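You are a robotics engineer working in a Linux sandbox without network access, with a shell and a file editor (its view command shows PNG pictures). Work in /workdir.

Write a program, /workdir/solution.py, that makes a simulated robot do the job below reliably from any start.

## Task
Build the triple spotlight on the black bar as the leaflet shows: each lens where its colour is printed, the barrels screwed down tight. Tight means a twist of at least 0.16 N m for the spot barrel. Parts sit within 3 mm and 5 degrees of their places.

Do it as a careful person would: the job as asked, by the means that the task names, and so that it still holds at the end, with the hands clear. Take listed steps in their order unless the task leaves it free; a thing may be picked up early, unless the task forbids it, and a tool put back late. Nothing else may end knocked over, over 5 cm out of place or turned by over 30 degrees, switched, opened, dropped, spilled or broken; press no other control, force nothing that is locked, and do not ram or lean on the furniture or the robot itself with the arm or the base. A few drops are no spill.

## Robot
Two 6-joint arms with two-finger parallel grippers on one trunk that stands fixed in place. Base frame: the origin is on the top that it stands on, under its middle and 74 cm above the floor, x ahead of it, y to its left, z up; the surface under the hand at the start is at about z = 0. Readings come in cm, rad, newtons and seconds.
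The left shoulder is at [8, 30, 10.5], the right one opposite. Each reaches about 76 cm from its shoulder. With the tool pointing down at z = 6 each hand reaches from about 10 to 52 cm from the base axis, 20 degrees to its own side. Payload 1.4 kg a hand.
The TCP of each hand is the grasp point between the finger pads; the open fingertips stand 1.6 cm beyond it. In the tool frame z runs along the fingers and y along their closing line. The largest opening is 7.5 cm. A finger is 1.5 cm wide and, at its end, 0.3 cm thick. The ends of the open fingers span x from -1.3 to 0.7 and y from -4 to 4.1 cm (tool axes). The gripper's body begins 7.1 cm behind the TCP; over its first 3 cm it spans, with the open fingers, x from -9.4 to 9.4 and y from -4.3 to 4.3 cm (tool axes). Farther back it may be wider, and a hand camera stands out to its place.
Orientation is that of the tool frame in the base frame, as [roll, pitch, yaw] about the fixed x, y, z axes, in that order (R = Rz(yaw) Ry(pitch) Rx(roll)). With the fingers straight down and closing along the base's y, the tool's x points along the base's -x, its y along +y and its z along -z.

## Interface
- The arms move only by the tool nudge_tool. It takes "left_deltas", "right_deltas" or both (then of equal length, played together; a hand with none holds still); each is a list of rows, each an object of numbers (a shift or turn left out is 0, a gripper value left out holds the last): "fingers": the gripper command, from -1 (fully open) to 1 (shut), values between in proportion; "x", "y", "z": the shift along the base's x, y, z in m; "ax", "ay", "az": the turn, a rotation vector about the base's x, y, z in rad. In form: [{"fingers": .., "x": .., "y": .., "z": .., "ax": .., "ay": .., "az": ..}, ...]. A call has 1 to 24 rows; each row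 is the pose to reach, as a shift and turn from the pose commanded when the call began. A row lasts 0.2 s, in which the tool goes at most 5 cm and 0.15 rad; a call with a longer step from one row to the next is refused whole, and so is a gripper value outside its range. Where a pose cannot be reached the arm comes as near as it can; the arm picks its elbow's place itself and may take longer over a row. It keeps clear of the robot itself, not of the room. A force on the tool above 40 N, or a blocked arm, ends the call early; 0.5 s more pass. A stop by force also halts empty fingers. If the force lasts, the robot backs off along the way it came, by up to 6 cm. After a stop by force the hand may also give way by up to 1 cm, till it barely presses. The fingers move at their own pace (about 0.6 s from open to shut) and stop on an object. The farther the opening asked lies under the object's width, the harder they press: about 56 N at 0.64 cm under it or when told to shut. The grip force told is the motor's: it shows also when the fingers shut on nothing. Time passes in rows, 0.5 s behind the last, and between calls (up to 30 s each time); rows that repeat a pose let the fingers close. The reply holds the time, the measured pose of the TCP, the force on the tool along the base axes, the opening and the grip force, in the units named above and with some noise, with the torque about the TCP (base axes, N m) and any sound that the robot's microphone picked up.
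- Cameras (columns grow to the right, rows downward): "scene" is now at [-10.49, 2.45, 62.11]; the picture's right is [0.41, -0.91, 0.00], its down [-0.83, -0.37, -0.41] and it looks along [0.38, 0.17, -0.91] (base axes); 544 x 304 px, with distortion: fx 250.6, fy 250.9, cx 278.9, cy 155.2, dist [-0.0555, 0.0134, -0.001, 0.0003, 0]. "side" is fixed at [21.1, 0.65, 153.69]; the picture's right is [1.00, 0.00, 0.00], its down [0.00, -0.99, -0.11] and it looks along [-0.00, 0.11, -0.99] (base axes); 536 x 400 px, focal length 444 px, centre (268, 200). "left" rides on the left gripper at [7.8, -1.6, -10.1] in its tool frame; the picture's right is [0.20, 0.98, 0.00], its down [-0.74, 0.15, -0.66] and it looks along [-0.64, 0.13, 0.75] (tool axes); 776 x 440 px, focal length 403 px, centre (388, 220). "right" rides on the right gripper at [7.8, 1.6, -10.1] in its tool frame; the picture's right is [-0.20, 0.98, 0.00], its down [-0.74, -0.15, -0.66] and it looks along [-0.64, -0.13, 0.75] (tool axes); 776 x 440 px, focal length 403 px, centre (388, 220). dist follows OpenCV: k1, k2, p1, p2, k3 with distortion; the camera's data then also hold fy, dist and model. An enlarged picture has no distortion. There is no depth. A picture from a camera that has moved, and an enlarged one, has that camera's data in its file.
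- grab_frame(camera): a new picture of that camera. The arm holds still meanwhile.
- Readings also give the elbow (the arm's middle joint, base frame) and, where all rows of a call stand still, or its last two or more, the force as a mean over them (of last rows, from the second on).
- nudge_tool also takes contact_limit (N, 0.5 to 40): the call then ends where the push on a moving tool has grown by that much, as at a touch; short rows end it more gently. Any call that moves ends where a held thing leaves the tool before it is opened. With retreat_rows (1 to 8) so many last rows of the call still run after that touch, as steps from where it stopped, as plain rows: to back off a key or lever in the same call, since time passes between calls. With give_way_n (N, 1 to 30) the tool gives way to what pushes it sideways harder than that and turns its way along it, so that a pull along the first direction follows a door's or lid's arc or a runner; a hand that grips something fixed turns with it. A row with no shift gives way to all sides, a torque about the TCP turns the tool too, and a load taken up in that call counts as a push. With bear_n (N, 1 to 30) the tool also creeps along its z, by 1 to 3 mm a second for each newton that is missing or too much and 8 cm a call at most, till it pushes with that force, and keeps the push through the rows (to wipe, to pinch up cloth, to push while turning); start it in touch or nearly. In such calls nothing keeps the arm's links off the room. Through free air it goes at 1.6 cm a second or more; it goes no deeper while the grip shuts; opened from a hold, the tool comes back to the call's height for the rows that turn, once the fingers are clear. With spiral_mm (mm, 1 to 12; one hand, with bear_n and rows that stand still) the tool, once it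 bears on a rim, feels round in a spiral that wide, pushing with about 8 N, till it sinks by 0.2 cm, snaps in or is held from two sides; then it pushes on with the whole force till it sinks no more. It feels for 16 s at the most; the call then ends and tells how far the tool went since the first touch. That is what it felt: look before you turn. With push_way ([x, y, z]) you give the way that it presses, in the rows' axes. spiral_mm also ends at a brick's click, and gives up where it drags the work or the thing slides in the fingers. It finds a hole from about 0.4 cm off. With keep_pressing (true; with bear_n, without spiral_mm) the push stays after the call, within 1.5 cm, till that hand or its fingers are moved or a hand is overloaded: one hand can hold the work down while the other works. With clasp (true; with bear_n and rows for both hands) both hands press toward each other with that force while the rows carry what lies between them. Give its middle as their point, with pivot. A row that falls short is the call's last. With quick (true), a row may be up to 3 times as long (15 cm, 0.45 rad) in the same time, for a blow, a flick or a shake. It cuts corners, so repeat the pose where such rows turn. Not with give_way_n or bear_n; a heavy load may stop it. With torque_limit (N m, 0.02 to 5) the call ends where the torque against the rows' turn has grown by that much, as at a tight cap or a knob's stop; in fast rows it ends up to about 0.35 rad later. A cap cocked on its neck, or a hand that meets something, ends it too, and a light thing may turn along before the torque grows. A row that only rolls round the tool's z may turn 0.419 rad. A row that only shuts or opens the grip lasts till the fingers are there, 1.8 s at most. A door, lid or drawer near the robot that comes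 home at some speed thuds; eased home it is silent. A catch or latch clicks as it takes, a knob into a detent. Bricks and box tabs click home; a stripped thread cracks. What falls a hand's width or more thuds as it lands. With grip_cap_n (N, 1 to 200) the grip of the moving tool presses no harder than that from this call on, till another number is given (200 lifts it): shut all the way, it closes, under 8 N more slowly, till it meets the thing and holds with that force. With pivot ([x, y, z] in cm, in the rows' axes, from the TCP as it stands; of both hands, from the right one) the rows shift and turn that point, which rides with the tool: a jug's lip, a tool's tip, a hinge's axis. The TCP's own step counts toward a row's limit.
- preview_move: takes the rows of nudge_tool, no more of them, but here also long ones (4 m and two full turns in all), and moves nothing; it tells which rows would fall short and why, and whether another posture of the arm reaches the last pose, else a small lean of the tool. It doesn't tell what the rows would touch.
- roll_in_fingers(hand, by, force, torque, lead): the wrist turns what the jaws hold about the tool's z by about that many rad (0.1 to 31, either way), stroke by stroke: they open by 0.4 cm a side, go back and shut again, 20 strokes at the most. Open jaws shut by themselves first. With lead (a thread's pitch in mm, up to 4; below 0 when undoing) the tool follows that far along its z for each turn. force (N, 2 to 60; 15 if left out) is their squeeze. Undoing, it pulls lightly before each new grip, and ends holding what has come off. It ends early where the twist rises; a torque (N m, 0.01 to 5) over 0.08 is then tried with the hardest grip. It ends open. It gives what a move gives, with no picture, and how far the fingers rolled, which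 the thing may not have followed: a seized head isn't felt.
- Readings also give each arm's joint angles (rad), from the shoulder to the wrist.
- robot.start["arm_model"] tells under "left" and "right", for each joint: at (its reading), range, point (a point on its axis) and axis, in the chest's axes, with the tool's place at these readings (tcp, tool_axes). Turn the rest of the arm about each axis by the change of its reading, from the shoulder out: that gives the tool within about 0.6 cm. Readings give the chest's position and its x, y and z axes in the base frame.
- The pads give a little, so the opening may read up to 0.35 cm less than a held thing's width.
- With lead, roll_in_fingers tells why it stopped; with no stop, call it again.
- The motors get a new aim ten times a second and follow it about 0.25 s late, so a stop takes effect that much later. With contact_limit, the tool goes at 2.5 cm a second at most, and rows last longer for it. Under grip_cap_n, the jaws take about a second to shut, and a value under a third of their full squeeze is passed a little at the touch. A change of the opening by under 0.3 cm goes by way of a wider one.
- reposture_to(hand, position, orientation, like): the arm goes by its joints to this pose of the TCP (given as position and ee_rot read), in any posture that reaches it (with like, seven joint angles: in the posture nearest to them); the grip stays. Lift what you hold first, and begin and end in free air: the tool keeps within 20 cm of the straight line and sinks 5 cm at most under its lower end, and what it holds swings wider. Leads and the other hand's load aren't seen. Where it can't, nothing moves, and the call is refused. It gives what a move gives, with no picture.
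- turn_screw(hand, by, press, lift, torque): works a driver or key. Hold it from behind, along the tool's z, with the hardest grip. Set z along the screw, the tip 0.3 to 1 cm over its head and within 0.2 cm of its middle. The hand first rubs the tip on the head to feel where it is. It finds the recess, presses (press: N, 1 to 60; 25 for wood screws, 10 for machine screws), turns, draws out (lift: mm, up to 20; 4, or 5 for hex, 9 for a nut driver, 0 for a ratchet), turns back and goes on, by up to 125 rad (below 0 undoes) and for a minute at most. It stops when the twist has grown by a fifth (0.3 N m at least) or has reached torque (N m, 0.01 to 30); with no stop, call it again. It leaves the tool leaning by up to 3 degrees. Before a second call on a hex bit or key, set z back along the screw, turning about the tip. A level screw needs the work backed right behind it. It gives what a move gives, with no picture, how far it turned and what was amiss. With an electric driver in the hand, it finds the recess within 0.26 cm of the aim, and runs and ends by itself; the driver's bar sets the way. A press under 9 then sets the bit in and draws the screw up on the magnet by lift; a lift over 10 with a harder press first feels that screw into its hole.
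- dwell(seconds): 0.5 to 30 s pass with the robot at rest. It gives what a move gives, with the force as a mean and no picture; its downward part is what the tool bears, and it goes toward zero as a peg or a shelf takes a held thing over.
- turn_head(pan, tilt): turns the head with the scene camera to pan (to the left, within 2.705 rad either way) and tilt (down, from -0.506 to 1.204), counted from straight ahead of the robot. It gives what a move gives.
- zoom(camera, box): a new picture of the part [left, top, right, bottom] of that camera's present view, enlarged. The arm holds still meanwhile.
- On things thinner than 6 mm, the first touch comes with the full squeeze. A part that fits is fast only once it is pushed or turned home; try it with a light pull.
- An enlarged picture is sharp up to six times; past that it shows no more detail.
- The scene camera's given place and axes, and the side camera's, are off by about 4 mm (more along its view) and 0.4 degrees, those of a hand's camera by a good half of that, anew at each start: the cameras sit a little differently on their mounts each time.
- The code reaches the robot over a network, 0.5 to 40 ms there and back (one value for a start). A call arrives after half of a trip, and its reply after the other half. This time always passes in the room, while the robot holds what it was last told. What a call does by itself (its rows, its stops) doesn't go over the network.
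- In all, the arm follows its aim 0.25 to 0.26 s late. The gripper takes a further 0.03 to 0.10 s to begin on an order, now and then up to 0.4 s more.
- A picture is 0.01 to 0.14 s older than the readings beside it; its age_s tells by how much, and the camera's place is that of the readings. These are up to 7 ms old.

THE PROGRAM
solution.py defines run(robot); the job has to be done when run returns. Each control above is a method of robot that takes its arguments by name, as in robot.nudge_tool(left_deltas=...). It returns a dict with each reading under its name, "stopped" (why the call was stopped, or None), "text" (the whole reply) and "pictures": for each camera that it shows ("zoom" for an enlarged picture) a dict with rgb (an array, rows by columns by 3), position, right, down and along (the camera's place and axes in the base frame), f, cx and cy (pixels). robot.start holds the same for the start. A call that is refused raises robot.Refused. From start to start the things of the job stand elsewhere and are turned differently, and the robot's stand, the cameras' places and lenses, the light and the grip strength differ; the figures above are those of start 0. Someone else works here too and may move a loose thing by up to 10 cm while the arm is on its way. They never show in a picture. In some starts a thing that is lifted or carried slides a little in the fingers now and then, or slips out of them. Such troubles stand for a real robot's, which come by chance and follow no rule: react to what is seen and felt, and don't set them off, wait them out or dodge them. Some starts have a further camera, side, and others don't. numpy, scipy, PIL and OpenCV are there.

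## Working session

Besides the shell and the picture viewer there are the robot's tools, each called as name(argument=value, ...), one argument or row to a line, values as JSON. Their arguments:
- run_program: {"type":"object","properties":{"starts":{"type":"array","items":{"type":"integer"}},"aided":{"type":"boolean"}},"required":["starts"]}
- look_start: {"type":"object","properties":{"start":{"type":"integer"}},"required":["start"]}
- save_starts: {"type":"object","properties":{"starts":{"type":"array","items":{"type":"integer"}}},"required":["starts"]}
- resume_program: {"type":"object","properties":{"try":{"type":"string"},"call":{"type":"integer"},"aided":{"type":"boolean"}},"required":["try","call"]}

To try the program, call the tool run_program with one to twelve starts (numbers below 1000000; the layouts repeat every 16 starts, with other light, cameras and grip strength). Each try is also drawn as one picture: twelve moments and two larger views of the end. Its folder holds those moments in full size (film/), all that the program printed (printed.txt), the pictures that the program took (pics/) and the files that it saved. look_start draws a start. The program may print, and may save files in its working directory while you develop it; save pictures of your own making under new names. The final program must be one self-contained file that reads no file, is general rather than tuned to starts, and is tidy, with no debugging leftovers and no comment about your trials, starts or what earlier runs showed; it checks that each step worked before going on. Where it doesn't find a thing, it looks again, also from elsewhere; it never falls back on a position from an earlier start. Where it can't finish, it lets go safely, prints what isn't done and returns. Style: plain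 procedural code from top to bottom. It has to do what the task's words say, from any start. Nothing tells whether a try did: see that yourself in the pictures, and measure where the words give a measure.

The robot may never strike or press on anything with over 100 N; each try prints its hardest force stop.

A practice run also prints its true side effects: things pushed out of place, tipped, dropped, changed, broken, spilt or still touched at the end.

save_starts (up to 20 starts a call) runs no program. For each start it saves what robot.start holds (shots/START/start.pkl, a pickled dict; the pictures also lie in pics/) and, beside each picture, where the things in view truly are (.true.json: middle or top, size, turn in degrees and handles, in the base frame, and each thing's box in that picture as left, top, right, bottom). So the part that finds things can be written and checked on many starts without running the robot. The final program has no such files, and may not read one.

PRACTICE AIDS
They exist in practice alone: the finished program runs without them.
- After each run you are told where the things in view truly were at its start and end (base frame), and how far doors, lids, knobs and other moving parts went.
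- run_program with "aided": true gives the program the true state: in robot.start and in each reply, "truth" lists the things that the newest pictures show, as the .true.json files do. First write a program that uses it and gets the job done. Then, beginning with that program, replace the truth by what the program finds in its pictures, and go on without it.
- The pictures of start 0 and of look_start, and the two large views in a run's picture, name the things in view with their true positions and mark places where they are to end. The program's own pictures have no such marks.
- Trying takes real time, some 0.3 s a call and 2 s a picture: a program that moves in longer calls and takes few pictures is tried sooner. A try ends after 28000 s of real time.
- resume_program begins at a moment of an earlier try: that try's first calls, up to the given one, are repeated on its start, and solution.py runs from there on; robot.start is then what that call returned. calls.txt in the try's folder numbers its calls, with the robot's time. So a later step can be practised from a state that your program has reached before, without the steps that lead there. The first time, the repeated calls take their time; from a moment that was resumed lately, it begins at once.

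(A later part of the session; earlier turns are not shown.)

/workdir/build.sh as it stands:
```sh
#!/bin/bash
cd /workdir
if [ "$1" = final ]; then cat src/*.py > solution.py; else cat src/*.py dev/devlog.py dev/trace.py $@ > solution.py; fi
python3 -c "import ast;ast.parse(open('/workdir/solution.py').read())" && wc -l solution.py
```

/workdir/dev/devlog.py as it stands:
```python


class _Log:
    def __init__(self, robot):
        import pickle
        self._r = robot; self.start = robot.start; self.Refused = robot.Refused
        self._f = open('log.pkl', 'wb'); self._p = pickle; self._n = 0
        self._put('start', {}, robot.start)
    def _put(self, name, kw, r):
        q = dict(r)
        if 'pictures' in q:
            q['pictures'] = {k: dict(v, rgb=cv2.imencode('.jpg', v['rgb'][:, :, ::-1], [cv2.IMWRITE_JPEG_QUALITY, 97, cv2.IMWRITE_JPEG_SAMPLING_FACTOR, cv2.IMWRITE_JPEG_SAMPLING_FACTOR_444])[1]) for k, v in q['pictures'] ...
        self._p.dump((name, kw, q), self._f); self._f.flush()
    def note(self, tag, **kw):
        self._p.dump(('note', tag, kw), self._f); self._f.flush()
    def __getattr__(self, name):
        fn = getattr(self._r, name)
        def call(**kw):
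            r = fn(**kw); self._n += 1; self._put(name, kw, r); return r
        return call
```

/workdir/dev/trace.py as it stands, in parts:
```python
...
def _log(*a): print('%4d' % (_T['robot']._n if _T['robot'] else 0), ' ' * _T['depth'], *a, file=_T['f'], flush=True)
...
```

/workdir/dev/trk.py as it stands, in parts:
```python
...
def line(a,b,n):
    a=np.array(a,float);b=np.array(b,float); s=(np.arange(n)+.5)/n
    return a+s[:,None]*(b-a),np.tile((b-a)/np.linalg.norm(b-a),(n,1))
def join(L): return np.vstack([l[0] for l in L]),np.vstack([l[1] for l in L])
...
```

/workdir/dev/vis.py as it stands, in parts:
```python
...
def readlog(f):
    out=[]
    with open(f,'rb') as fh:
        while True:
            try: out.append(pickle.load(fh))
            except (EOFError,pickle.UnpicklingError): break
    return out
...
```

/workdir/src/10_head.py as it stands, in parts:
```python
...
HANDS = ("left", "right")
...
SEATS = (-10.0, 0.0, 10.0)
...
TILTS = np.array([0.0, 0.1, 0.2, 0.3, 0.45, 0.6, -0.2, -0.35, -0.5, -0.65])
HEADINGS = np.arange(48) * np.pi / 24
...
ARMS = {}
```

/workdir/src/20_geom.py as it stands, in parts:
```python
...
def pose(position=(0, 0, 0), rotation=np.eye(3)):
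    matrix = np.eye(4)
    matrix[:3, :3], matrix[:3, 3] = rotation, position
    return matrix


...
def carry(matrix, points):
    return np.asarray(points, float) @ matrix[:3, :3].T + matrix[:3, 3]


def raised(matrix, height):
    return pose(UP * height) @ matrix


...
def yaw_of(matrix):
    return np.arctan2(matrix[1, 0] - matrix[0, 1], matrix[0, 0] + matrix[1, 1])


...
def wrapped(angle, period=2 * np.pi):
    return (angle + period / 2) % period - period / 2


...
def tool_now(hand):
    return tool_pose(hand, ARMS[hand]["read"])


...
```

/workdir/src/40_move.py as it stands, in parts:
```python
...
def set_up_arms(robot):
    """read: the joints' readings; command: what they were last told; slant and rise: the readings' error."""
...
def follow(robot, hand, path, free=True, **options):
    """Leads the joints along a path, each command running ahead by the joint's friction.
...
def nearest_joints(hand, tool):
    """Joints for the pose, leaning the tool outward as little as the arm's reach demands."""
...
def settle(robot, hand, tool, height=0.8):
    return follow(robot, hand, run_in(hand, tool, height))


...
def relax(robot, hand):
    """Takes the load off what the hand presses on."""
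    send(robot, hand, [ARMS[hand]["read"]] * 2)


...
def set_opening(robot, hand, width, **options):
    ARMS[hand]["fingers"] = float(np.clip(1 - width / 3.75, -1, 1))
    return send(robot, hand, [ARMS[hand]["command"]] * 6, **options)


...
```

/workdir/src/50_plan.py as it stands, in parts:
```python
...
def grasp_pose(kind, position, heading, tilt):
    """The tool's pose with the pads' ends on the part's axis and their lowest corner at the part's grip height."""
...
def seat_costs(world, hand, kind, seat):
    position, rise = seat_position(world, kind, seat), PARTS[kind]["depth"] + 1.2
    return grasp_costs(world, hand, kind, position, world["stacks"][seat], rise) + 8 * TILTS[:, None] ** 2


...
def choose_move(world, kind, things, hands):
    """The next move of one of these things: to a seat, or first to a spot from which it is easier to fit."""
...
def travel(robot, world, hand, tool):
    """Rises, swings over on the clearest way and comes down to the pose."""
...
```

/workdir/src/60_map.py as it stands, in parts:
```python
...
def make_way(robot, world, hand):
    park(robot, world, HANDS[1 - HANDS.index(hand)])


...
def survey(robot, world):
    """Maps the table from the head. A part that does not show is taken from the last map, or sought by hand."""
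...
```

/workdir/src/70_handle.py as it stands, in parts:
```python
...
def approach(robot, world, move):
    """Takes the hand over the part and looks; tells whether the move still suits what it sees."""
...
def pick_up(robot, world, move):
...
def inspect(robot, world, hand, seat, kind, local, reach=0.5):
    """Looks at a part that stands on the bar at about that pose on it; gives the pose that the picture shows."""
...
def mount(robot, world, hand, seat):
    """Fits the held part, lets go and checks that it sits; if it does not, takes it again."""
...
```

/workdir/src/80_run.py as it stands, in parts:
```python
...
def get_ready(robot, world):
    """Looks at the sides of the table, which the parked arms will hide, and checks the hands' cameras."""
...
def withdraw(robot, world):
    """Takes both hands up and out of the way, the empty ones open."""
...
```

```bash
cd /workdir/runs/020_start32; sed -n '39,66p;478,500p' calls.txt | awk '{printf "%s %s %s | ", $1,$2,$4}'; echo; python3 - <<'EOF'
import sys; sys.path.insert(0,'/workdir/dev')
from vis import *
log=readlog('/workdir/runs/020_start32/log.pkl')
log=[l for l in log if l[0]!='note']
for i in list(range(43,66))+list(range(480,494)):
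    n,k,r=log[i]; rows=k.get('left_deltas',k.get('right_deltas',[])); print(i,n,len(rows),round(r['time']-log[i-1][2]['time'],1) if 'time' in r else '',end=' | ')
print()
last=None
for i in list(range(470,626))+list(range(940,971)):
    n,k,r=log[i]
    b=[(t['yaw'],t['centre'][2]) for t in r.get('truth',[]) if t['name']=='spot barrel' and t['centre'][2]>4]
    if b!=last: print(i,n[:4],b,end='; ')
    last=b
print(log[625][2]['truth'][:2])
EOF
```

```text
39 30.6 zoom | 40 41.5 nudge_tool | 41 43.8 nudge_tool | 42 43.8 zoom | 43 44.2 zoom | 44 47.5 nudge_tool | 45 47.6 zoom | 46 50.5 nudge_tool | 47 50.5 zoom | 48 53.6 nudge_tool | 49 55.4 nudge_tool | 50 60.5 nudge_tool | 51 60.6 zoom | 52 63.6 nudge_tool | 53 63.6 zoom | 54 66.5 nudge_tool | 55 66.5 zoom | 56 69.4 nudge_tool | 57 69.4 zoom | 58 71.1 nudge_tool | 59 71.1 zoom | 60 72.8 nudge_tool | 61 72.8 zoom | 62 73.9 nudge_tool | 63 75.9 nudge_tool | 64 77.2 nudge_tool | 65 77.2 zoom | 66 83.8 nudge_tool | 478 795.0 zoom | 479 798.8 nudge_tool | 480 798.8 zoom | 481 802.2 nudge_tool | 482 804.4 nudge_tool | 483 806.9 nudge_tool | 484 809.0 nudge_tool | 485 811.6 nudge_tool | 486 813.3 nudge_tool | 487 814.3 nudge_tool | 488 816.2 nudge_tool | 489 821.2 nudge_tool | 490 823.9 nudge_tool | 491 824.0 zoom | 492 827.4 nudge_tool | 493 827.4 zoom | 494 831.0 nudge_tool | 495 833.2 nudge_tool | 496 835.3 nudge_tool | 497 838.3 nudge_tool | 498 841.6 nudge_tool | 499 843.8 nudge_tool | 500 844.7 nudge_tool | 
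43 zoom 0  | Traceback (most recent call last):
  File "<stdin>", line 6, in <module>
KeyError: 'time'
```

```bash
cd /workdir/runs/020_start32; python3 - <<'EOF'
import sys; sys.path.insert(0,'/workdir/dev')
from vis import *
log=readlog('/workdir/runs/020_start32/log.pkl')
log=[l for l in log if l[0]!='note']
T=[0]+[float(l.split()[1]) for l in open('calls.txt')]
for i in list(range(40,66))+list(range(479,494)):
    n,k,r=log[i]; rows=k.get('left_deltas',k.get('right_deltas',[])); print(i,n[:2],len(rows),round(T[i]-T[i-1],1),end=' | ')
print()
last=None
for i in list(range(470,626))+list(range(940,971)):
    n,k,r=log[i]
    b=[(t['yaw'],t['centre'][2]) for t in r.get('truth',[]) if t['name']=='spot barrel' and t['centre'][2]>4]
    if b!=last and b: print(i,n[:4],b,end='; ')
    last=b or last
print(log[625][2]['truth'][:2])
print(sum(l[0]=='zoom' for l in log), sum(l[0]=='nudge_tool' for l in log), [l[2].get('pictures',{}).keys() for l in log[40:42]])
EOF
ls -la --time-style=full-iso o04[3-9]*.jpg o050*.jpg | awk '{print $7,$9}' | cut -c1-8,19- | tr '\n' ' '
```

```text
40 nu 24 10.9 | 41 nu 9 2.3 | 42 zo 0 0.0 | 43 zo 0 0.4 | 44 nu 13 3.3 | 45 zo 0 0.1 | 46 nu 11 2.9 | 47 zo 0 0.0 | 48 nu 6 3.1 | 49 nu 6 1.8 | 50 nu 23 5.1 | 51 zo 0 0.1 | 52 nu 11 3.0 | 53 zo 0 0.0 | 54 nu 11 2.9 | 55 zo 0 0.0 | 56 nu 11 2.9 | 57 zo 0 0.0 | 58 nu 5 1.7 | 59 zo 0 0.0 | 60 nu 5 1.7 | 61 zo 0 0.0 | 62 nu 2 1.1 | 63 nu 6 2.0 | 64 nu 4 1.3 | 65 zo 0 0.0 | 479 nu 12 3.8 | 480 zo 0 0.0 | 481 nu 6 3.4 | 482 nu 8 2.2 | 483 nu 8 2.5 | 484 nu 8 2.1 | 485 nu 8 2.6 | 486 nu 6 1.7 | 487 nu 2 1.0 | 488 nu 6 1.9 | 489 nu 22 5.0 | 490 nu 11 2.7 | 491 zo 0 0.1 | 492 nu 11 3.4 | 493 zo 0 0.0 | 
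470 zoom [(47.0, 7.4)]; 471 nudg [(47.0, 6.4)]; 482 nudg [(24.0, 6.4)]; 483 nudg [(0.0, 6.3)]; 484 nudg [(-24.0, 6.3)]; 485 nudg [(-48.0, 6.3)]; 486 nudg [(-64.0, 6.3)]; 495 nudg [(-87.0, 6.3)]; 496 nudg [(-111.0, 6.3)]; 497 nudg [(-135.0, 6.3)]; 498 nudg [(-159.0, 6.3)]; 499 nudg [(-175.0, 6.3)]; 508 nudg [(161.0, 6.3)]; 509 nudg [(137.0, 6.3)]; 510 nudg [(113.0, 6.2)]; 511 nudg [(89.0, 6.2)]; 512 nudg [(73.0, 6.2)]; 513 nudg [(72.0, 6.2)]; 521 nudg [(49.0, 6.2)]; 522 nudg [(25.0, 6.2)]; 523 nudg [(1.0, 6.2)]; 524 nudg [(-24.0, 6.2)]; 525 nudg [(-40.0, 6.2)]; 534 nudg [(-64.0, 6.2)]; 535 nudg [(-88.0, 6.2)]; 536 nudg [(-112.0, 6.2)]; 537 nudg [(-136.0, 6.1)]; 538 nudg [(-152.0, 6.1)]; 547 nudg [(-176.0, 6.1)]; 548 nudg [(160.0, 6.1)]; 549 nudg [(136.0, 6.1)]; 550 nudg [(112.0, 6.1)]; 551 nudg [(96.0, 6.1)]; 552 nudg [(95.0, 6.1)]; 560 nudg [(72.0, 6.1)]; 561 nudg [(48.0, 6.1)]; 562 nudg [(24.0, 6.1)]; 563 nudg [(-1.0, 6.0)]; 564 nudg [(-17.0, 6.0)]; 573 nudg [(-40.0, 6.0)]; 574 nudg [(-64.0, 6.0)]; 575 nudg [(-88.0, 6.0)]; 576 nudg [(-113.0, 6.0)]; 577 nudg [(-129.0, 6.0)]; 586 nudg [(-152.0, 6.0)]; 587 nudg [(-176.0, 6.0)]; 588 nudg [(159.0, 6.0)]; 589 nudg [(135.0, 6.0)]; 590 nudg [(118.0, 5.9)]; 599 nudg [(95.0, 5.9)]; 600 nudg [(71.0, 5.9)]; 601 nudg [(48.0, 5.9)]; 602 nudg [(47.0, 5.9)]; 940 nudg [(47.0, 5.9), (117.0, 6.0), (-100.0, 5.9)]; 944 nudg [(47.0, 5.9), (93.0, 6.0), (-100.0, 5.9)]; 945 nudg [(47.0, 5.9), (69.0, 6.0), (-100.0, 5.9)]; 946 nudg [(47.0, 5.9), (45.0, 6.0), (-100.0, 5.9)]; 947 nudg [(47.0, 5.9), (21.0, 6.0), (-100.0, 5.9)]; 948 nudg [(47.0, 5.9), (5.0, 6.0), (-100.0, 5.9)]; 956 nudg [(47.0, 5.9), (5.0, 5.9), (-100.0, 5.9)]; 957 nudg [(47.0, 5.9), (-19.0, 5.9), (-100.0, 5.9)]; 958 nudg [(47.0, 5.9), (-42.0, 5.9), (-100.0, 5.9)]; 959 nudg [(47.0,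 5.9), (-65.0, 5.9), (-100.0, 5.9)]; 960 nudg [(47.0, 5.9), (-67.0, 5.9), (-100.0, 5.9)]; 961 nudg [(47.0, 5.9), (-68.0, 5.9), (-100.0, 5.9)]; 963 nudg [(47.0, 5.9), (-69.0, 5.9), (-100.0, 5.9)]; 964 nudg [(47.0, 5.9), (-72.0, 5.9), (-100.0, 5.9)]; 966 nudg [(47.0, 5.9), (-73.0, 5.9), (-100.0, 5.9)]; [{'name': 'ceiling bar', 'centre': [19.3, 4.7, 1.7], 'size': [31.0, 8.5, 3.4], 'yaw': -72.0, 'tilt': 0, 'foot_top_z': [0.0, 3.4]}, {'name': 'heat sink', 'centre': [22.4, -4.8, 4.2], 'size': [4.2, 4.2, 3.6], 'yaw': 108.0, 'tilt': 0, 'foot_top_z': [2.4, 6.0]}]
296 668 [dict_keys([]), dict_keys([])]
13:09:08 o0431.jpg 13:09:12 o0439.jpg 13:09:16 o0441.jpg 13:09:19 o0443.jpg 13:09:21 o0445.jpg 13:09:34 o0447.jpg 13:09:39 o0452.jpg 13:09:43 o0454.jpg 13:09:48 o0456.jpg 13:09:51 o0458.jpg 13:09:56 o0460.jpg 13:10:00 o0462.jpg 13:10:05 o0464.jpg 13:10:09 o0466.jpg 13:10:14 o0468.jpg 13:10:19 o0470.jpg 13:10:26 o0472.jpg 13:10:31 o0476.jpg 13:10:35 o0478.jpg 13:11:19 o0480.jpg 13:11:23 o0491.jpg 13:12:11 o0493.jpg 13:12:15 o0504.jpg 13:12:56 o0506.jpg 
```

```bash
cd /workdir; python3 - <<'EOF'
p='/workdir/src/40_move.py'; s=open(p).read()
s=s.replace('''[ARMS[hand]["command"]] * 6, **options)''','''[ARMS[hand]["command"]] * 3, **options)''')
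open(p,'w').write(s)
p='/workdir/dev/devlog.py'; s=open(p).read()
s=s.replace("r = fn(**kw); self._n += 1; self._put(name, kw, r); return r","import time; t = time.time(); r = fn(**kw); self._n += 1; self._last = r; self._put(name, kw, dict(r, real=(t, time.time()))); return r")
open(p,'w').write(s)
EOF
cat > dev/x6.py <<'EOF'
def _by(robot):
    return [(t['yaw'],t['centre'][2]) for t in robot._last['truth'] if t['name']=='spot barrel' and t['centre'][2]>4]+[t['yaw'] for t in robot._last['truth'] if t['name']=='ceiling bar']
def _run0(robot):
    set_up_arms(robot)
    world = dict(loose=[], bar=None, colours=None, stacks=[[], [], []], tight=[False] * 3, setbacks=0, overhang=np.full((1, 1), -10, np.float32))
    get_ready(robot, world); withdraw(robot, world); survey(robot, world)
    for k in range(3):
        try:
            for _ in range(4):
                move = choose_move(world, 'barrel', [t for t in world['loose'] if t['kind']=='barrel'], HANDS)
                if approach(robot, world, move): break
            pick_up(robot, world, move); break
        except Setback: withdraw(robot, world); survey(robot, world)
    seat=move['seat']; mount(robot, world, move['hand'], seat)
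    options=[]
    for hand in HANDS:
        costs = seat_costs(world, hand, "barrel", seat)
        for steps in (6, 9, 12, 15, 18, 21, 24):
            worst = np.max([np.roll(costs, step, axis=1) for step in range(steps + 1)], axis=0)
            i, j = np.unravel_index(worst.argmin(), worst.shape)
            options.append((worst[i, j] + 15 / steps, hand, TILTS[i], HEADINGS[j], steps))
    _log([(round(o[0],1),o[1][0],float(o[2]),o[4]) for o in options])
    _,hand,tilt,first,steps=min(options); arm=ARMS[hand]
    headings=first-HEADINGS[1]*np.arange(steps+1)*.97
    local = pose((SEATS[seat], 0, 2.7)); bare=dict(world,stacks=[[],[],[]])
    grasp=lambda h: grasp_pose("barrel", carry(bare["bar"], local[:3, 3]), h, tilt)
    make_way(robot, world, hand); arm['fingers']=-1.; travel(robot, world, hand, raised(grasp(first), 4.5))
    local = inspect(robot, bare, hand, seat, "barrel", local, 2.5)
    arc=lambda hs,dz=0: [nearest_joints(hand,raised(grasp(h),dz)) for h in hs]
    settle(robot, hand, grasp(first))
    for k in range(16):
        local = inspect(robot, bare, hand, seat, "barrel", local); _log('miss',((tool_now(hand)-grasp(first))[:3,3]*10).round(1))
        set_opening(robot,hand,0,grip_cap_n=10); w=arm['width']
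        r=follow(robot,hand,arc(headings[1:],-.5),free=False); _log('stroke',k,w,r[hand+'_gripper_force'],r[hand+'_wrist_torque'],r[hand+'_force'],_by(robot),r['time'])
        tw=arm['twist']; relax(robot,hand); set_opening(robot,hand,7.5); _log('   opened',arm['width'])
        follow(robot,hand,arc(headings[::-1])); _log('  back',((tool_now(hand)-grasp(first))[:3,3]*10).round(1),_by(robot))
        if abs(tw)>.2: break
    for force,sign,n in ((6,-1,4),(10,-1,4),(15,-1,4),(25,1,5),(25,-1,10),(40,-1,8),(200,-1,10)):
        h=first-(.6 if sign>0 else 0)
        settle(robot,hand,grasp(h)); r=set_opening(robot,hand,0,grip_cap_n=force); line=[]; y0=yaw_of(tool_now(hand))
        for i in range(n):
            r=follow(robot,hand,arc([h+sign*.08*(i+1)],-.3),free=False); line.append('%.2f/%.0f/%s'%(arm['twist'],np.degrees(wrapped(yaw_of(tool_now(hand))-y0)),[b if np.isscalar(b) else b[0] for b in _by(robot)]))
        _log('force',force,r[hand+'_gripper_force'],sign,' '.join(line)); relax(robot,hand); set_opening(robot,hand,7.5)
EOF
./build.sh dev/x6.py
```

```text
1697 solution.py
```

run_program(
  starts=[33,37,38,39,40,42],
  aided=true,
)

```text
start 33: the program ran to its end; ended at 352 s after 210 calls; force stops 0; side effects: none; picture: runs/021_start33/film.png
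truly, at the start (base frame, cm): ceiling bar middle [26.9, -1.8, 1.7], turned -92.0 degrees; heat sink middle [39.0, 4.7, 1.8], turned -116.0 degrees; led module middle [45.0, 37.8, 0.6], turned -84.0 degrees; reflector cup middle [37.6, -11.0, 1.2], turned 57.0 degrees; amber lens middle [35.5, -49.4, 0.6], turned 76.0 degrees; heat sink middle [50.0, 16.0, 1.8], turned 132.0 degrees; led module middle [17.6, 18.9, 0.6], turned 16.0 degrees; reflector cup middle [35.8, 42.3, 1.2], turned -127.0 degrees; white lens middle [15.2, -38.7, 0.6], turned 10.0 degrees; heat sink middle [23.4, 33.8, 1.8], turned -26.0 degrees; led module middle [16.8, -3.7, 0.6], turned 50.0 degrees; reflector cup middle [34.1, 25.6, 1.2], turned 116.0 degrees; blue lens middle [35.2, -24.4, 0.6], turned 4.0 degrees; spot barrel middle [48.6, -55.5, 3.5], turned -153.0 degrees; spot barrel middle [5.7, -51.2, 3.5], turned -179.0 degrees; spot barrel middle [37.1, -38.3, 3.5], turned 122.0 degrees
truly, at the end (base frame, cm): ceiling bar middle [26.8, -1.8, 1.7], turned -92.0 degrees; heat sink middle [39.0, 4.7, 1.8], turned -116.0 degrees; led module middle [45.0, 37.8, 0.6], turned -84.0 degrees; reflector cup middle [37.6, -11.0, 1.2], turned 57.0 degrees; amber lens middle [35.5, -49.4, 0.6], turned 76.0 degrees; heat sink middle [50.0, 16.0, 1.8], turned 132.0 degrees; led module middle [17.6, 18.9, 0.6], turned 16.0 degrees; reflector cup middle [35.8, 42.3, 1.2], turned -127.0 degrees; white lens middle [15.2, -38.7, 0.6], turned 10.0 degrees; heat sink middle [23.4, 33.8, 1.8], turned -26.0 degrees; led module middle [16.8, -3.7, 0.6], turned 50.0 degrees; reflector cup middle [34.1, 25.6, 1.2], turned 116.0 degrees; blue lens middle [35.2, -24.4, 0.6], turned 4.0 degrees; spot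 barrel middle [48.6, -55.5, 3.5], turned -153.0 degrees; spot barrel middle [5.7, -51.2, 3.5], turned -179.0 degrees; spot barrel middle [26.5, -11.8, 5.9], turned -180.0 degrees

start 37: the program ran to its end; ended at 371 s after 226 calls; force stops 0; side effects: none; picture: runs/021_start37/film.png
truly, at the start (base frame, cm): ceiling bar middle [31.0, -16.5, 1.7], turned -91.0 degrees; heat sink middle [41.6, -11.3, 1.8], turned -74.0 degrees; led module middle [45.4, -3.0, 0.6], turned -77.0 degrees; reflector cup middle [34.2, 11.7, 1.2], turned 152.0 degrees; amber lens middle [42.4, -28.2, 0.6], turned -45.0 degrees; heat sink middle [39.9, 23.4, 1.8], turned 8.0 degrees; led module middle [22.2, 4.1, 0.6], turned 103.0 degrees; reflector cup middle [13.1, -8.3, 1.2], turned 93.0 degrees; white lens middle [37.0, -39.2, 0.6], turned 144.0 degrees; heat sink middle [50.9, 16.4, 1.8], turned -23.0 degrees; led module middle [29.5, 3.0, 0.6], turned 11.0 degrees; reflector cup middle [30.4, 25.1, 1.2], turned -30.0 degrees; blue lens middle [24.3, -65.9, 0.6], turned -162.0 degrees; spot barrel middle [46.5, -43.1, 3.5], turned -155.0 degrees; spot barrel middle [35.7, -59.4, 3.5], turned 96.0 degrees; spot barrel middle [21.0, -40.3, 3.5], turned -104.0 degrees
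truly, at the end (base frame, cm): ceiling bar middle [30.6, -16.6, 1.7], turned -93.0 degrees; heat sink middle [41.6, -11.3, 1.8], turned -74.0 degrees; led module middle [45.4, -3.0, 0.6], turned -77.0 degrees; reflector cup middle [34.2, 11.7, 1.2], turned 152.0 degrees; amber lens middle [42.4, -28.2, 0.6], turned -45.0 degrees; heat sink middle [39.9, 23.4, 1.8], turned 8.0 degrees; led module middle [22.2, 4.1, 0.6], turned 103.0 degrees; reflector cup middle [13.1, -8.3, 1.2], turned 93.0 degrees; white lens middle [37.0, -39.2, 0.6], turned 144.0 degrees; heat sink middle [50.9, 16.4, 1.8], turned -23.0 degrees; led module middle [29.5, 3.0, 0.6], turned 11.0 degrees; reflector cup middle [30.4, 25.1, 1.2], turned -30.0 degrees; blue lens middle [24.3, -65.9, 0.6], turned -162.0 degrees; spot barrel middle [30.0, -26.5, 5.9], turned -133.0 degrees; spot barrel middle [35.7, -59.4, 3.5], turned 96.0 degrees; spot barrel middle [21.0, -40.3, 3.5], turned -104.0 degrees

start 38: the program ran to its end; ended at 375 s after 232 calls; force stops 0; side effects: none; picture: runs/021_start38/film.png
truly, at the start (base frame, cm): ceiling bar middle [31.5, -6.5, 1.7], turned -90.0 degrees; heat sink middle [47.9, 29.6, 1.8], turned -146.0 degrees; led module middle [19.2, -13.1, 0.6], turned 128.0 degrees; reflector cup middle [25.3, 44.0, 1.2], turned 74.0 degrees; amber lens middle [16.9, -22.1, 0.6], turned 2.0 degrees; heat sink middle [19.6, -3.9, 1.8], turned 161.0 degrees; led module middle [42.4, 1.0, 0.6], turned 0.0 degrees; reflector cup middle [27.8, 17.8, 1.2], turned -165.0 degrees; white lens middle [39.5, -40.6, 0.6], turned -40.0 degrees; heat sink middle [28.1, 25.4, 1.8], turned 160.0 degrees; led module middle [14.3, 15.2, 0.6],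 turned 17.0 degrees; reflector cup middle [16.6, 27.6, 1.2], turned -133.0 degrees; blue lens middle [30.1, -40.1, 0.6], turned -145.0 degrees; spot barrel middle [41.7, -9.9, 3.5], turned -107.0 degrees; spot barrel middle [32.3, -30.0, 3.5], turned -27.0 degrees; spot barrel middle [40.7, -27.4, 3.5], turned 1.0 degrees
truly, at the end (base frame, cm): ceiling bar middle [31.5, -6.5, 1.7], turned -90.0 degrees; heat sink middle [47.9, 29.6, 1.8], turned -146.0 degrees; led module middle [19.2, -13.1, 0.6], turned 128.0 degrees; reflector cup middle [25.3, 44.0, 1.2], turned 74.0 degrees; amber lens middle [16.9, -22.1, 0.6], turned 2.0 degrees; heat sink middle [19.6, -3.9, 1.8], turned 161.0 degrees; led module middle [42.4, 1.0, 0.6], turned 0.0 degrees; reflector cup middle [27.8, 17.8, 1.2], turned -165.0 degrees; white lens middle [39.5, -40.6, 0.6], turned -40.0 degrees; heat sink middle [28.1, 25.4, 1.8], turned 160.0 degrees; led module middle [14.3, 15.2, 0.6], turned 17.0 degrees; reflector cup middle [16.6, 27.6, 1.2], turned -133.0 degrees; blue lens middle [30.1, -40.1, 0.6], turned -145.0 degrees; spot barrel middle [41.7, -9.9, 3.5], turned -107.0 degrees; spot barrel middle [31.5, -6.5, 5.9], turned 18.0 degrees; spot barrel middle [40.7, -27.4, 3.5], turned 1.0 degrees

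start 39: the program ran to its end; ended at 350 s after 210 calls; force stops 0; side effects: none; picture: runs/021_start39/film.png
truly, at the start (base frame, cm): ceiling bar middle [36.9, -1.4, 1.7], turned -105.0 degrees; heat sink middle [21.6, 52.1, 1.8], turned -162.0 degrees; led module middle [19.0, 17.1, 0.6], turned 42.0 degrees; reflector cup middle [41.9, 27.8, 1.2], turned 135.0 degrees; amber lens middle [20.1, -22.9, 0.6], turned 85.0 degrees; heat sink middle [21.6, 42.9, 1.8], turned -163.0 degrees; led module middle [40.5, 50.6, 0.6], turned 140.0 degrees; reflector cup middle [37.8, 41.6, 1.2], turned -93.0 degrees; white lens middle [36.7, -39.1, 0.6], turned 98.0 degrees; heat sink middle [26.6, 34.1, 1.8], turned 137.0 degrees; led module middle [46.6, 38.9, 0.6], turned -139.0 degrees; reflector cup middle [23.7, 24.2, 1.2], turned 1.0 degrees; blue lens middle [46.8, -32.1, 0.6], turned 79.0 degrees; spot barrel middle [21.5, 6.5, 3.5], turned -12.0 degrees; spot barrel middle [33.2, -30.1, 3.5], turned -131.0 degrees; spot barrel middle [21.8, -44.4, 3.5], turned 0.0 degrees
truly, at the end (base frame, cm): ceiling bar middle [38.8, -1.7, 1.7], turned -117.0 degrees; heat sink middle [21.6, 52.1, 1.8], turned -162.0 degrees; led module middle [19.0, 17.1, 0.6], turned 42.0 degrees; reflector cup middle [41.9, 27.8, 1.2], turned 135.0 degrees; amber lens middle [20.1, -22.9, 0.6], turned 85.0 degrees; heat sink middle [21.6, 42.9, 1.8], turned -163.0 degrees; led module middle [40.5, 50.6, 0.6], turned 140.0 degrees; reflector cup middle [37.8, 41.6, 1.2], turned -93.0 degrees; white lens middle [36.7, -39.1, 0.6], turned 98.0 degrees; heat sink middle [26.6, 34.1, 1.8], turned 137.0 degrees; led module middle [46.6, 38.9, 0.6], turned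 -139.0 degrees; reflector cup middle [23.7, 24.2, 1.2], turned 1.0 degrees; blue lens middle [46.8, -32.1, 0.6], turned 79.0 degrees; spot barrel middle [21.5, 6.5, 3.5], turned -12.0 degrees; spot barrel middle [34.2, -10.5, 5.9], turned -113.0 degrees; spot barrel middle [21.8, -44.4, 3.5], turned 0.0 degrees

start 40: the program ran to its end; ended at 404 s after 242 calls; force stops 0; side effects: none; picture: runs/021_start40/film.png
truly, at the start (base frame, cm): ceiling bar middle [31.6, -12.9, 1.7], turned 96.0 degrees; heat sink middle [20.4, 19.7, 1.8], turned 165.0 degrees; led module middle [46.5, -0.4, 0.6], turned 159.0 degrees; reflector cup middle [23.6, 32.6, 1.2], turned -100.0 degrees; amber lens middle [33.6, -35.1, 0.6], turned 118.0 degrees; heat sink middle [30.0, 24.6, 1.8], turned 111.0 degrees; led module middle [47.7, 40.8, 0.6], turned 96.0 degrees; reflector cup middle [16.0, 2.1, 1.2], turned 137.0 degrees; white lens middle [29.3, -48.1, 0.6], turned 26.0 degrees; heat sink middle [38.3, 26.5, 1.8], turned -77.0 degrees; led module middle [45.1, 20.9, 0.6], turned -89.0 degrees; reflector cup middle [30.5, 14.5, 1.2], turned -79.0 degrees; blue lens middle [16.4, -17.0, 0.6], turned 33.0 degrees; spot barrel middle [43.1, -29.0, 3.5], turned -170.0 degrees; spot barrel middle [44.8, -19.1, 3.5], turned 109.0 degrees; spot barrel middle [55.1, -38.7, 3.5], turned -53.0 degrees
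truly, at the end (base frame, cm): ceiling bar middle [31.8, -12.8, 1.7], turned 94.0 degrees; heat sink middle [20.4, 19.7, 1.8], turned 165.0 degrees; led module middle [46.5, -0.4, 0.6], turned 159.0 degrees; reflector cup middle [23.6, 32.6, 1.2], turned -100.0 degrees; amber lens middle [33.6, -35.1, 0.6], turned 118.0 degrees; heat sink middle [30.0, 24.6, 1.8], turned 111.0 degrees; led module middle [47.7, 40.8, 0.6], turned 96.0 degrees; reflector cup middle [16.0, 2.1, 1.2], turned 137.0 degrees; white lens middle [29.3, -48.1, 0.6], turned 26.0 degrees; heat sink middle [38.3, 26.5, 1.8], turned -77.0 degrees; led module middle [45.1, 20.9, 0.6], turned -89.0 degrees; reflector cup middle [30.5, 14.5, 1.2], turned -79.0 degrees; blue lens middle [16.4, -17.0, 0.6], turned 33.0 degrees; spot barrel middle [31.8, -12.8, 5.9], turned -88.0 degrees; spot barrel middle [44.8, -19.1, 3.5], turned 109.0 degrees; spot barrel middle [55.1, -38.7, 3.5], turned -53.0 degrees

start 42: the program ran to its end; ended at 358 s after 213 calls; force stops 0; side effects: none; picture: runs/021_start42/film.png
truly, at the start (base frame, cm): ceiling bar middle [31.8, -4.7, 1.7], turned -92.0 degrees; heat sink middle [44.5, 38.1, 1.8], turned 170.0 degrees; led module middle [19.1, -5.1, 0.6], turned -11.0 degrees; reflector cup middle [37.1, 17.7, 1.2], turned -121.0 degrees; amber lens middle [31.6, -60.3, 0.6], turned 20.0 degrees; heat sink middle [53.7, 14.2, 1.8], turned 73.0 degrees; led module middle [9.4, 16.5, 0.6], turned -68.0 degrees; reflector cup middle [45.0, -3.3, 1.2], turned -80.0 degrees; white lens middle [16.1, -16.3, 0.6], turned 14.0 degrees; heat sink middle [50.6, 30.8, 1.8], turned -46.0 degrees; led module middle [12.2, 39.2, 0.6], turned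 126.0 degrees; reflector cup middle [21.8, 27.8, 1.2], turned -132.0 degrees; blue lens middle [33.7, -38.2, 0.6], turned -63.0 degrees; spot barrel middle [43.8, -28.0, 3.5], turned -62.0 degrees; spot barrel middle [40.8, -58.4, 3.5], turned 1.0 degrees; spot barrel middle [42.3, -18.6, 3.5], turned -152.0 degrees
truly, at the end (base frame, cm): ceiling bar middle [31.7, -4.8, 1.7], turned -93.0 degrees; heat sink middle [44.5, 38.1, 1.8], turned 170.0 degrees; led module middle [19.1, -5.1, 0.6], turned -11.0 degrees; reflector cup middle [37.1, 17.7, 1.2], turned -121.0 degrees; amber lens middle [31.6, -60.3, 0.6], turned 20.0 degrees; heat sink middle [53.7, 14.2, 1.8], turned 73.0 degrees; led module middle [9.4, 16.5, 0.6], turned -68.0 degrees; reflector cup middle [45.0, -3.3, 1.2], turned -80.0 degrees; white lens middle [16.1, -16.3, 0.6], turned 14.0 degrees; heat sink middle [50.6, 30.8, 1.8], turned -46.0 degrees; led module middle [12.2, 39.2, 0.6], turned 126.0 degrees; reflector cup middle [21.8, 27.8, 1.2], turned -132.0 degrees; blue lens middle [33.7, -38.2, 0.6], turned -63.0 degrees; spot barrel middle [31.2, -14.7, 5.9], turned -140.0 degrees; spot barrel middle [40.8, -58.4, 3.5], turned 1.0 degrees; spot barrel middle [42.3, -18.6, 3.5], turned -152.0 degrees
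```

```bash
cd /workdir/runs; for s in 33 37 38 39 40 42; do echo "== $s $(ls -l --time-style=full-iso 021_start$s/o0008.jpg | awk '{print $7}' | cut -c1-8)"; grep -E "stroke|force |end t|!!" 021_start$s/trace.txt | tail -10 | cut -c1-330; done; grep -E "stroke|miss|back|opened|\(.*'[lr]'" 021_start33/trace.txt | cut -c1-200
```

```text
== 33 13:48:06
 128  stroke 7 5.52 11.0 [0.21, -0.05, 0.07] [2.6, 1.1, 3.0] [(-140.0, 5.9), -92.0] 222.2
 134  stroke 8 5.57 10.8 [0.2, -0.05, 0.3] [2.3, 2.2, 0.8] [(-180.0, 5.9), -92.0] 237.5
 143  force 6 7.8 -1 0.08/-4/[-180.0, -92.0] 0.09/-15/[-180.0, -92.0] 0.22/-13/[-180.0, -92.0] 0.23/-18/[-180.0, -92.0]
 151  force 10 8.9 -1 0.23/-1/[-180.0, -92.0] 0.13/-9/[-180.0, -92.0] 0.28/-9/[-180.0, -92.0] 0.26/-12/[-180.0, -92.0]
 159  force 15 15.2 -1 0.20/-8/[-180.0, -92.0] 0.19/-21/[-180.0, -92.0] 0.42/-18/[-180.0, -92.0] 0.50/-24/[-180.0, -92.0]
 168  force 25 21.6 1 -0.32/2/[-179.0, -92.0] -0.36/9/[-174.0, -92.0] -0.28/10/[-170.0, -92.0] -0.25/22/[-165.0, -92.0] -0.18/21/[-160.0, -92.0]
 182  force 25 27.4 -1 0.20/-8/[-163.0, -92.0] 0.25/-11/[-167.0, -92.0] 0.30/-15/[-171.0, -92.0] 0.34/-21/[-175.0, -92.0] 0.45/-27/[-180.0, -92.0] 0.37/-34/[-180.0, -92.0] 0.28/-38/[-180.0, -92.0] 0.51/-41/[-180.0, -92.0] 0.70/-43/[-180.0, -92.0] 0.58/-54/[-180.0, -92.0]
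 194  force 40 35.2 -1 0.57/-4/[-180.0, -92.0] 0.26/-11/[-180.0, -92.0] 0.70/-16/[-180.0, -92.0] 1.13/-16/[-180.0, -92.0] 0.81/-22/[-180.0, -92.0] 0.62/-27/[-180.0, -92.0] 0.27/-35/[-180.0, -92.0] 0.73/-34/[-180.0, -92.0]
 208  force 200 49.9 -1 0.70/-5/[-180.0, -92.0] 0.27/-18/[-180.0, -92.0] 0.78/-19/[-180.0, -92.0] 1.00/-21/[-180.0, -92.0] 1.16/-24/[-180.0, -92.0] 0.70/-34/[-180.0, -92.0] 0.63/-36/[-180.0, -92.0] 0.61/-40/[-180.0, -92.0] 0.52/-44/[-180.0, -92.0] 0.44/-47/[-180.0, -92.0]
 210  end t=352 real=404
== 37 13:48:21
 144  stroke 11 5.59 8.5 [0.09, -0.08, 0.09] [-3.1, -1.5, 1.4] [(-99.0, 5.9), -92.0] 242.8
 150  stroke 12 5.58 8.6 [-0.04, -0.02, 0.21] [-1.7, -2.6, -0.1] [(-131.0, 5.9), -92.0] 256.1
 159  force 6 5.7 -1 0.09/-9/[-131.0, -92.0] 0.08/-13/[-131.0, -92.0] 0.13/-20/[-131.0, -92.0] 0.20/-23/[-131.0, -92.0]
 167  force 10 8.2 -1 0.22/-5/[-131.0, -92.0] 0.13/-10/[-131.0, -92.0] 0.18/-17/[-131.0, -92.0] 0.28/-20/[-131.0, -92.0]
 175  force 15 13.9 -1 0.27/-6/[-131.0, -92.0] 0.19/-13/[-131.0, -92.0] 0.23/-16/[-131.0, -92.0] 0.42/-19/[-131.0, -92.0]
 184  force 25 24.1 1 -0.39/9/[-129.0, -92.0] -0.37/18/[-125.0, -92.0] -0.30/24/[-120.0, -92.0] -0.26/29/[-116.0, -92.0] -0.17/35/[-110.0, -92.0]
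 198  force 25 24.6 -1 0.20/-6/[-114.0, -92.0] 0.27/-14/[-118.0, -92.0] 0.31/-19/[-122.0, -92.0] 0.35/-25/[-126.0, -92.0] 0.35/-27/[-130.0, -92.0] 0.37/-33/[-131.0, -92.0] 0.31/-38/[-131.0, -92.0] 0.41/-43/[-131.0, -92.0] 0.51/-43/[-131.0, -92.0] 0.60/-47/[-133.0, -93.0]
 210  force 40 38.0 -1 0.69/-4/[-133.0, -93.0] 0.62/-9/[-133.0, -93.0] 0.47/-15/[-133.0, -93.0] 0.61/-18/[-133.0, -93.0] 0.68/-23/[-133.0, -93.0] 0.36/-32/[-133.0, -93.0] 0.65/-37/[-133.0, -93.0] 0.64/-42/[-133.0, -93.0]
 224  force 200 49.5 -1 0.70/-4/[-133.0, -93.0] 0.99/-7/[-133.0, -93.0] 0.44/-16/[-133.0, -93.0] 0.71/-18/[-133.0, -93.0] 1.16/-20/[-133.0, -93.0] 1.27/-27/[-133.0, -93.0] 1.20/-34/[-133.0, -93.0] 0.68/-39/[-133.0, -93.0] 0.78/-45/[-133.0, -93.0] 1.26/-50/[-133.0, -93.0]
 226  end t=371 real=412
== 38 13:48:06
 150  stroke 11 5.56 6.6 [0.25, 0.01, 0.1] [-2.4, -3.4, 0.1] [(64.0, 5.9), -90.0] 249.3
 156  stroke 12 5.56 10.1 [0.19, 0.01, 0.34] [-2.2, -3.6, 0.4] [(18.0, 5.9), -90.0] 262.2
 165  force 6 4.6 -1 0.26/-4/[18.0, -90.0] 0.07/-9/[18.0, -90.0] 0.13/-14/[18.0, -90.0] 0.14/-17/[18.0, -90.0]
 173  force 10 9.8 -1 0.24/-3/[18.0, -90.0] 0.14/-10/[18.0, -90.0] 0.15/-16/[18.0, -90.0] 0.28/-20/[18.0, -90.0]
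 181  force 15 10.3 -1 0.38/-3/[18.0, -90.0] 0.27/-11/[18.0, -90.0] 0.21/-17/[18.0, -90.0] 0.28/-20/[18.0, -90.0]
 190  force 25 20.5 1 -0.37/4/[20.0, -90.0] -0.38/8/[25.0, -90.0] -0.28/11/[30.0, -90.0] -0.27/16/[35.0, -90.0] -0.16/20/[40.0, -90.0]
 204  force 25 24.4 -1 0.22/-3/[37.0, -90.0] 0.28/-9/[33.0, -90.0] 0.31/-12/[29.0, -90.0] 0.35/-17/[24.0, -90.0] 0.33/-22/[20.0, -90.0] 0.61/-26/[18.0, -90.0] 0.45/-29/[18.0, -90.0] 0.24/-35/[18.0, -90.0] 0.50/-38/[18.0, -90.0] 0.76/-43/[18.0, -90.0]
 216  force 40 31.6 -1 0.65/-2/[18.0, -90.0] 0.56/-11/[18.0, -90.0] 0.24/-17/[18.0, -90.0] 0.50/-20/[18.0, -90.0] 0.96/-22/[18.0, -90.0] 0.68/-30/[18.0, -90.0] 0.54/-33/[18.0, -90.0] 0.25/-39/[18.0, -90.0]
 230  force 200 48.3 -1 0.76/-2/[18.0, -90.0] 0.92/-11/[18.0, -90.0] 0.60/-17/[18.0, -90.0] 0.76/-19/[18.0, -90.0] 1.15/-22/[18.0, -90.0] 1.35/-26/[18.0, -90.0] 0.95/-32/[18.0, -90.0] 0.76/-38/[18.0, -90.0] 0.87/-42/[18.0, -90.0] 0.06/-51/[18.0, -90.0]
 232  end t=375 real=440
== 39 13:48:06
 128  stroke 8 5.58 11.6 [-0.06, 0.09, 0.05] [-2.8, -2.4, 1.2] [(4.0, 6.0), -105.0] 220.9
 134  stroke 9 5.58 10.3 [0.11, 0.02, 0.33] [-3.2, -3.0, -0.1] [(-93.0, 5.9), -105.0] 234.8
 143  force 6 8.2 -1 0.17/-5/[-93.0, -105.0] 0.09/-9/[-93.0, -105.0] 0.10/-12/[-93.0, -105.0] 0.29/-17/[-93.0, -105.0]
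 151  force 10 7.3 -1 0.26/-7/[-93.0, -105.0] 0.25/-12/[-94.0, -105.0] 0.12/-16/[-94.0, -105.0] 0.32/-20/[-94.0, -105.0]
 159  force 15 13.6 -1 0.28/-4/[-94.0, -105.0] 0.16/-11/[-94.0, -105.0] 0.18/-14/[-94.0, -105.0] 0.30/-20/[-95.0, -105.0]
 168  force 25 21.6 1 -0.31/4/[-92.0, -105.0] -0.25/9/[-87.0, -105.0] -0.22/14/[-82.0, -105.0] -0.17/19/[-77.0, -105.0] -0.11/24/[-72.0, -105.0]
 182  force 25 22.6 -1 0.13/-5/[-76.0, -105.0] 0.19/-10/[-80.0, -105.0] 0.23/-14/[-85.0, -105.0] 0.28/-19/[-89.0, -105.0] 0.37/-22/[-93.0, -105.0] 0.38/-28/[-97.0, -105.0] 0.57/-32/[-100.0, -105.0] 0.44/-37/[-100.0, -105.0] 0.16/-42/[-100.0, -105.0] 0.43/-46/[-100.0, -105.0]
 194  force 40 37.9 -1 0.77/-3/[-100.0, -105.0] 0.97/-9/[-100.0, -105.0] 0.68/-14/[-100.0, -105.0] 0.34/-19/[-100.0, -105.0] 0.44/-24/[-100.0, -105.0] 0.90/-25/[-100.0, -105.0] 1.05/-32/[-100.0, -105.0] 0.80/-35/[-100.0, -105.0]
 208  force 200 58.6 -1 0.93/-4/[-100.0, -105.0] 1.37/-6/[-101.0, -106.0] 1.62/-8/[-102.0, -107.0] 1.42/-15/[-102.0, -107.0] 0.72/-18/[-104.0, -109.0] 0.66/-24/[-104.0, -109.0] 1.20/-29/[-104.0, -109.0] 1.57/-32/[-105.0, -110.0] 1.34/-38/[-110.0, -115.0] 1.65/-40/[-112.0, -117.0]
 210  end t=350 real=406
== 40 13:48:05
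 160  stroke 11 5.58 7.2 [0.16, -0.03, 0.04] [-2.5, -1.2, -0.5] [(-40.0, 5.9), 96.0] 277.4
 166  stroke 12 5.58 9.3 [0.05, -0.01, 0.21] [-2.6, -3.4, 0.5] [(-83.0, 5.9), 96.0] 290.4
 175  force 6 4.9 -1 0.14/-7/[-83.0, 96.0] 0.12/-10/[-83.0, 96.0] 0.11/-12/[-83.0, 96.0] 0.20/-19/[-83.0, 96.0]
 183  force 10 10.4 -1 0.22/-5/[-83.0, 96.0] 0.17/-13/[-83.0, 96.0] 0.16/-19/[-83.0, 96.0] 0.31/-24/[-83.0, 96.0]
 191  force 15 9.6 -1 0.25/-4/[-83.0, 96.0] 0.14/-12/[-83.0, 96.0] 0.25/-16/[-83.0, 96.0] 0.35/-20/[-85.0, 96.0]
 200  force 25 21.4 1 -0.39/5/[-83.0, 96.0] -0.37/9/[-78.0, 96.0] -0.26/14/[-73.0, 96.0] -0.23/18/[-68.0, 96.0] -0.16/24/[-63.0, 96.0]
 214  force 25 24.1 -1 0.19/-5/[-66.0, 96.0] 0.25/-13/[-70.0, 96.0] 0.30/-18/[-75.0, 96.0] 0.32/-22/[-79.0, 96.0] 0.35/-27/[-83.0, 96.0] 0.44/-31/[-86.0, 96.0] 0.29/-38/[-86.0, 96.0] 0.20/-43/[-86.0, 96.0] 0.51/-48/[-86.0, 96.0] 0.68/-50/[-86.0, 96.0]
 226  force 40 33.5 -1 0.64/-1/[-86.0, 96.0] 0.53/-9/[-86.0, 96.0] 0.39/-15/[-86.0, 96.0] 0.55/-21/[-86.0, 96.0] 0.88/-24/[-86.0, 96.0] 0.78/-28/[-86.0, 96.0] 0.72/-33/[-86.0, 96.0] 0.56/-36/[-86.0, 96.0]
 240  force 200 49.0 -1 0.73/-1/[-86.0, 96.0] 0.96/-11/[-86.0, 96.0] 0.81/-18/[-86.0, 96.0] 0.63/-24/[-86.0, 96.0] 1.09/-27/[-86.0, 96.0] 1.39/-31/[-87.0, 95.0] 1.36/-36/[-88.0, 94.0] 0.63/-41/[-88.0, 94.0] 0.83/-45/[-88.0, 94.0] 0.45/-47/[-88.0, 94.0]
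 242  end t=404 real=453
== 42 13:48:21
 131  stroke 8 5.57 10.9 [0.23, -0.08, 0.11] [-2.5, -2.8, 0.7] [(-39.0, 6.0), -92.0] 229.2
 137  stroke 9 5.55 11.8 [0.1, 0.04, 0.36] [-2.5, -2.4, 1.0] [(-137.0, 5.9), -92.0] 243.0
 146  force 6 9.6 -1 0.14/-8/[-137.0, -93.0] 0.12/-11/[-137.0, -93.0] 0.12/-14/[-137.0, -93.0] 0.32/-15/[-137.0, -93.0]
 154  force 10 11.0 -1 0.22/-4/[-137.0, -93.0] 0.14/-9/[-137.0, -93.0] 0.17/-16/[-137.0, -93.0] 0.35/-19/[-139.0, -93.0]
 162  force 15 11.8 -1 0.33/-11/[-140.0, -93.0] 0.21/-16/[-140.0, -93.0] 0.15/-21/[-140.0, -93.0] 0.34/-21/[-140.0, -93.0]
 171  force 25 21.0 1 -0.35/5/[-138.0, -93.0] -0.36/12/[-133.0, -93.0] -0.33/16/[-128.0, -93.0] -0.19/21/[-123.0, -93.0] -0.18/24/[-118.0, -93.0]
 185  force 25 23.6 -1 0.22/-3/[-121.0, -93.0] 0.22/-7/[-126.0, -93.0] 0.27/-11/[-130.0, -93.0] 0.34/-16/[-135.0, -93.0] 0.33/-20/[-139.0, -93.0] 0.55/-24/[-140.0, -93.0] 0.38/-29/[-140.0, -93.0] 0.24/-31/[-140.0, -93.0] 0.51/-34/[-140.0, -93.0] 0.66/-40/[-140.0, -93.0]
 197  force 40 31.0 -1 0.61/-2/[-140.0, -93.0] 0.43/-6/[-140.0, -93.0] 0.28/-17/[-140.0, -93.0] 0.55/-21/[-140.0, -93.0] 0.96/-24/[-140.0, -93.0] 0.65/-29/[-140.0, -93.0] 0.49/-33/[-140.0, -93.0] 0.23/-36/[-140.0, -93.0]
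 211  force 200 52.0 -1 0.72/-3/[-140.0, -93.0] 0.79/-11/[-140.0, -93.0] 0.50/-14/[-140.0, -93.0] 0.67/-21/[-140.0, -93.0] 1.21/-23/[-140.0, -93.0] 1.20/-28/[-140.0, -93.0] 0.85/-34/[-140.0, -93.0] 0.36/-38/[-140.0, -93.0] 0.78/-40/[-140.0, -93.0] 1.14/-42/[-140.0, -93.0]
 213  end t=358 real=407
  80  [(np.float64(4.6), 'l', 0.45, 6), (np.float64(3.8), 'l', 0.45, 9), (np.float64(3.4), 'l', 0.45, 12), (np.float64(4.2), 'l', 0.45, 15), (np.float64(inf), 'l', 0.0, 18), (np.float64(inf), 'l', 0.0
  84  miss [ 1.7 -1.3 -1.5]
  86  stroke 0 5.59 7.5 [0.04, 0.03, 0.08] [2.2, 2.1, 1.8] [(51.0, 6.3), -92.0] 119.8
  88     opened 7.47
  89    back [ 0.4 -1.   0.4] [(51.0, 6.3), -92.0]
  90  miss [ 3.5 -2.3 -0. ]
  92  stroke 1 5.54 11.8 [0.09, -0.05, 0.07] [2.1, 2.3, 2.8] [(-77.0, 6.3), -92.0] 134.5
  94     opened 7.5
  95    back [-1.5 -0.4  0. ] [(-78.0, 6.3), -92.0]
  96  miss [-0.  -1.6 -1. ]
  98  stroke 2 5.5 10.1 [0.14, -0.02, 0.09] [1.7, 1.5, 2.7] [(151.0, 6.2), -92.0] 149.2
 100     opened 7.5
 101    back [-0.   0.1 -0.2] [(151.0, 6.2), -92.0]
 102  miss [ 2.  -0.6 -0.3]
 104  stroke 3 5.54 7.6 [0.16, -0.07, 0.07] [1.5, 1.3, 2.4] [(20.0, 6.2), -92.0] 163.9
 106     opened 7.5
 107    back [-0.2  0.1 -0.1] [(20.0, 6.2), -92.0]
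 108  miss [ 1.9 -0.9 -0.1]
 110  stroke 4 5.59 8.9 [0.19, -0.06, 0.06] [2.5, 2.0, 2.4] [(-111.0, 6.1), -92.0] 178.7
 112     opened 7.47
 113    back [1.5 0.6 0.6] [(-111.0, 6.1), -92.0]
 114  miss [ 3.2 -0.5  0.6]
 116  stroke 5 5.57 10.1 [0.06, 0.06, 0.06] [3.1, 2.1, 2.5] [(119.0, 6.0), -92.0] 193.2
 118     opened 7.47
 119    back [-0.8 -0.4 -0.7] [(119.0, 6.0), -92.0]
 120  miss [ 0.8 -1.3 -0.8]
 122  stroke 6 5.54 9.3 [0.22, -0.04, 0.07] [2.5, 1.5, 1.6] [(-9.0, 6.0), -92.0] 207.7
 124     opened 7.5
 125    back [ 0.7 -0.9  0.2] [(-9.0, 6.0), -92.0]
 126  miss [ 2.5 -2.1  0.2]
 128  stroke 7 5.52 11.0 [0.21, -0.05, 0.07] [2.6, 1.1, 3.0] [(-140.0, 5.9), -92.0] 222.2
 130     opened 7.5
 131    back [-0.7 -0.4 -0.5] [(-140.0, 5.9), -92.0]
 132  miss [ 1.1 -1.7 -0.5]
 134  stroke 8 5.57 10.8 [0.2, -0.05, 0.3] [2.3, 2.2, 0.8] [(-180.0, 5.9), -92.0] 237.5
 136     opened 7.45
 137    back [-0.6 -0.1 -0.5] [(-180.0, 5.9), -92.0]
```

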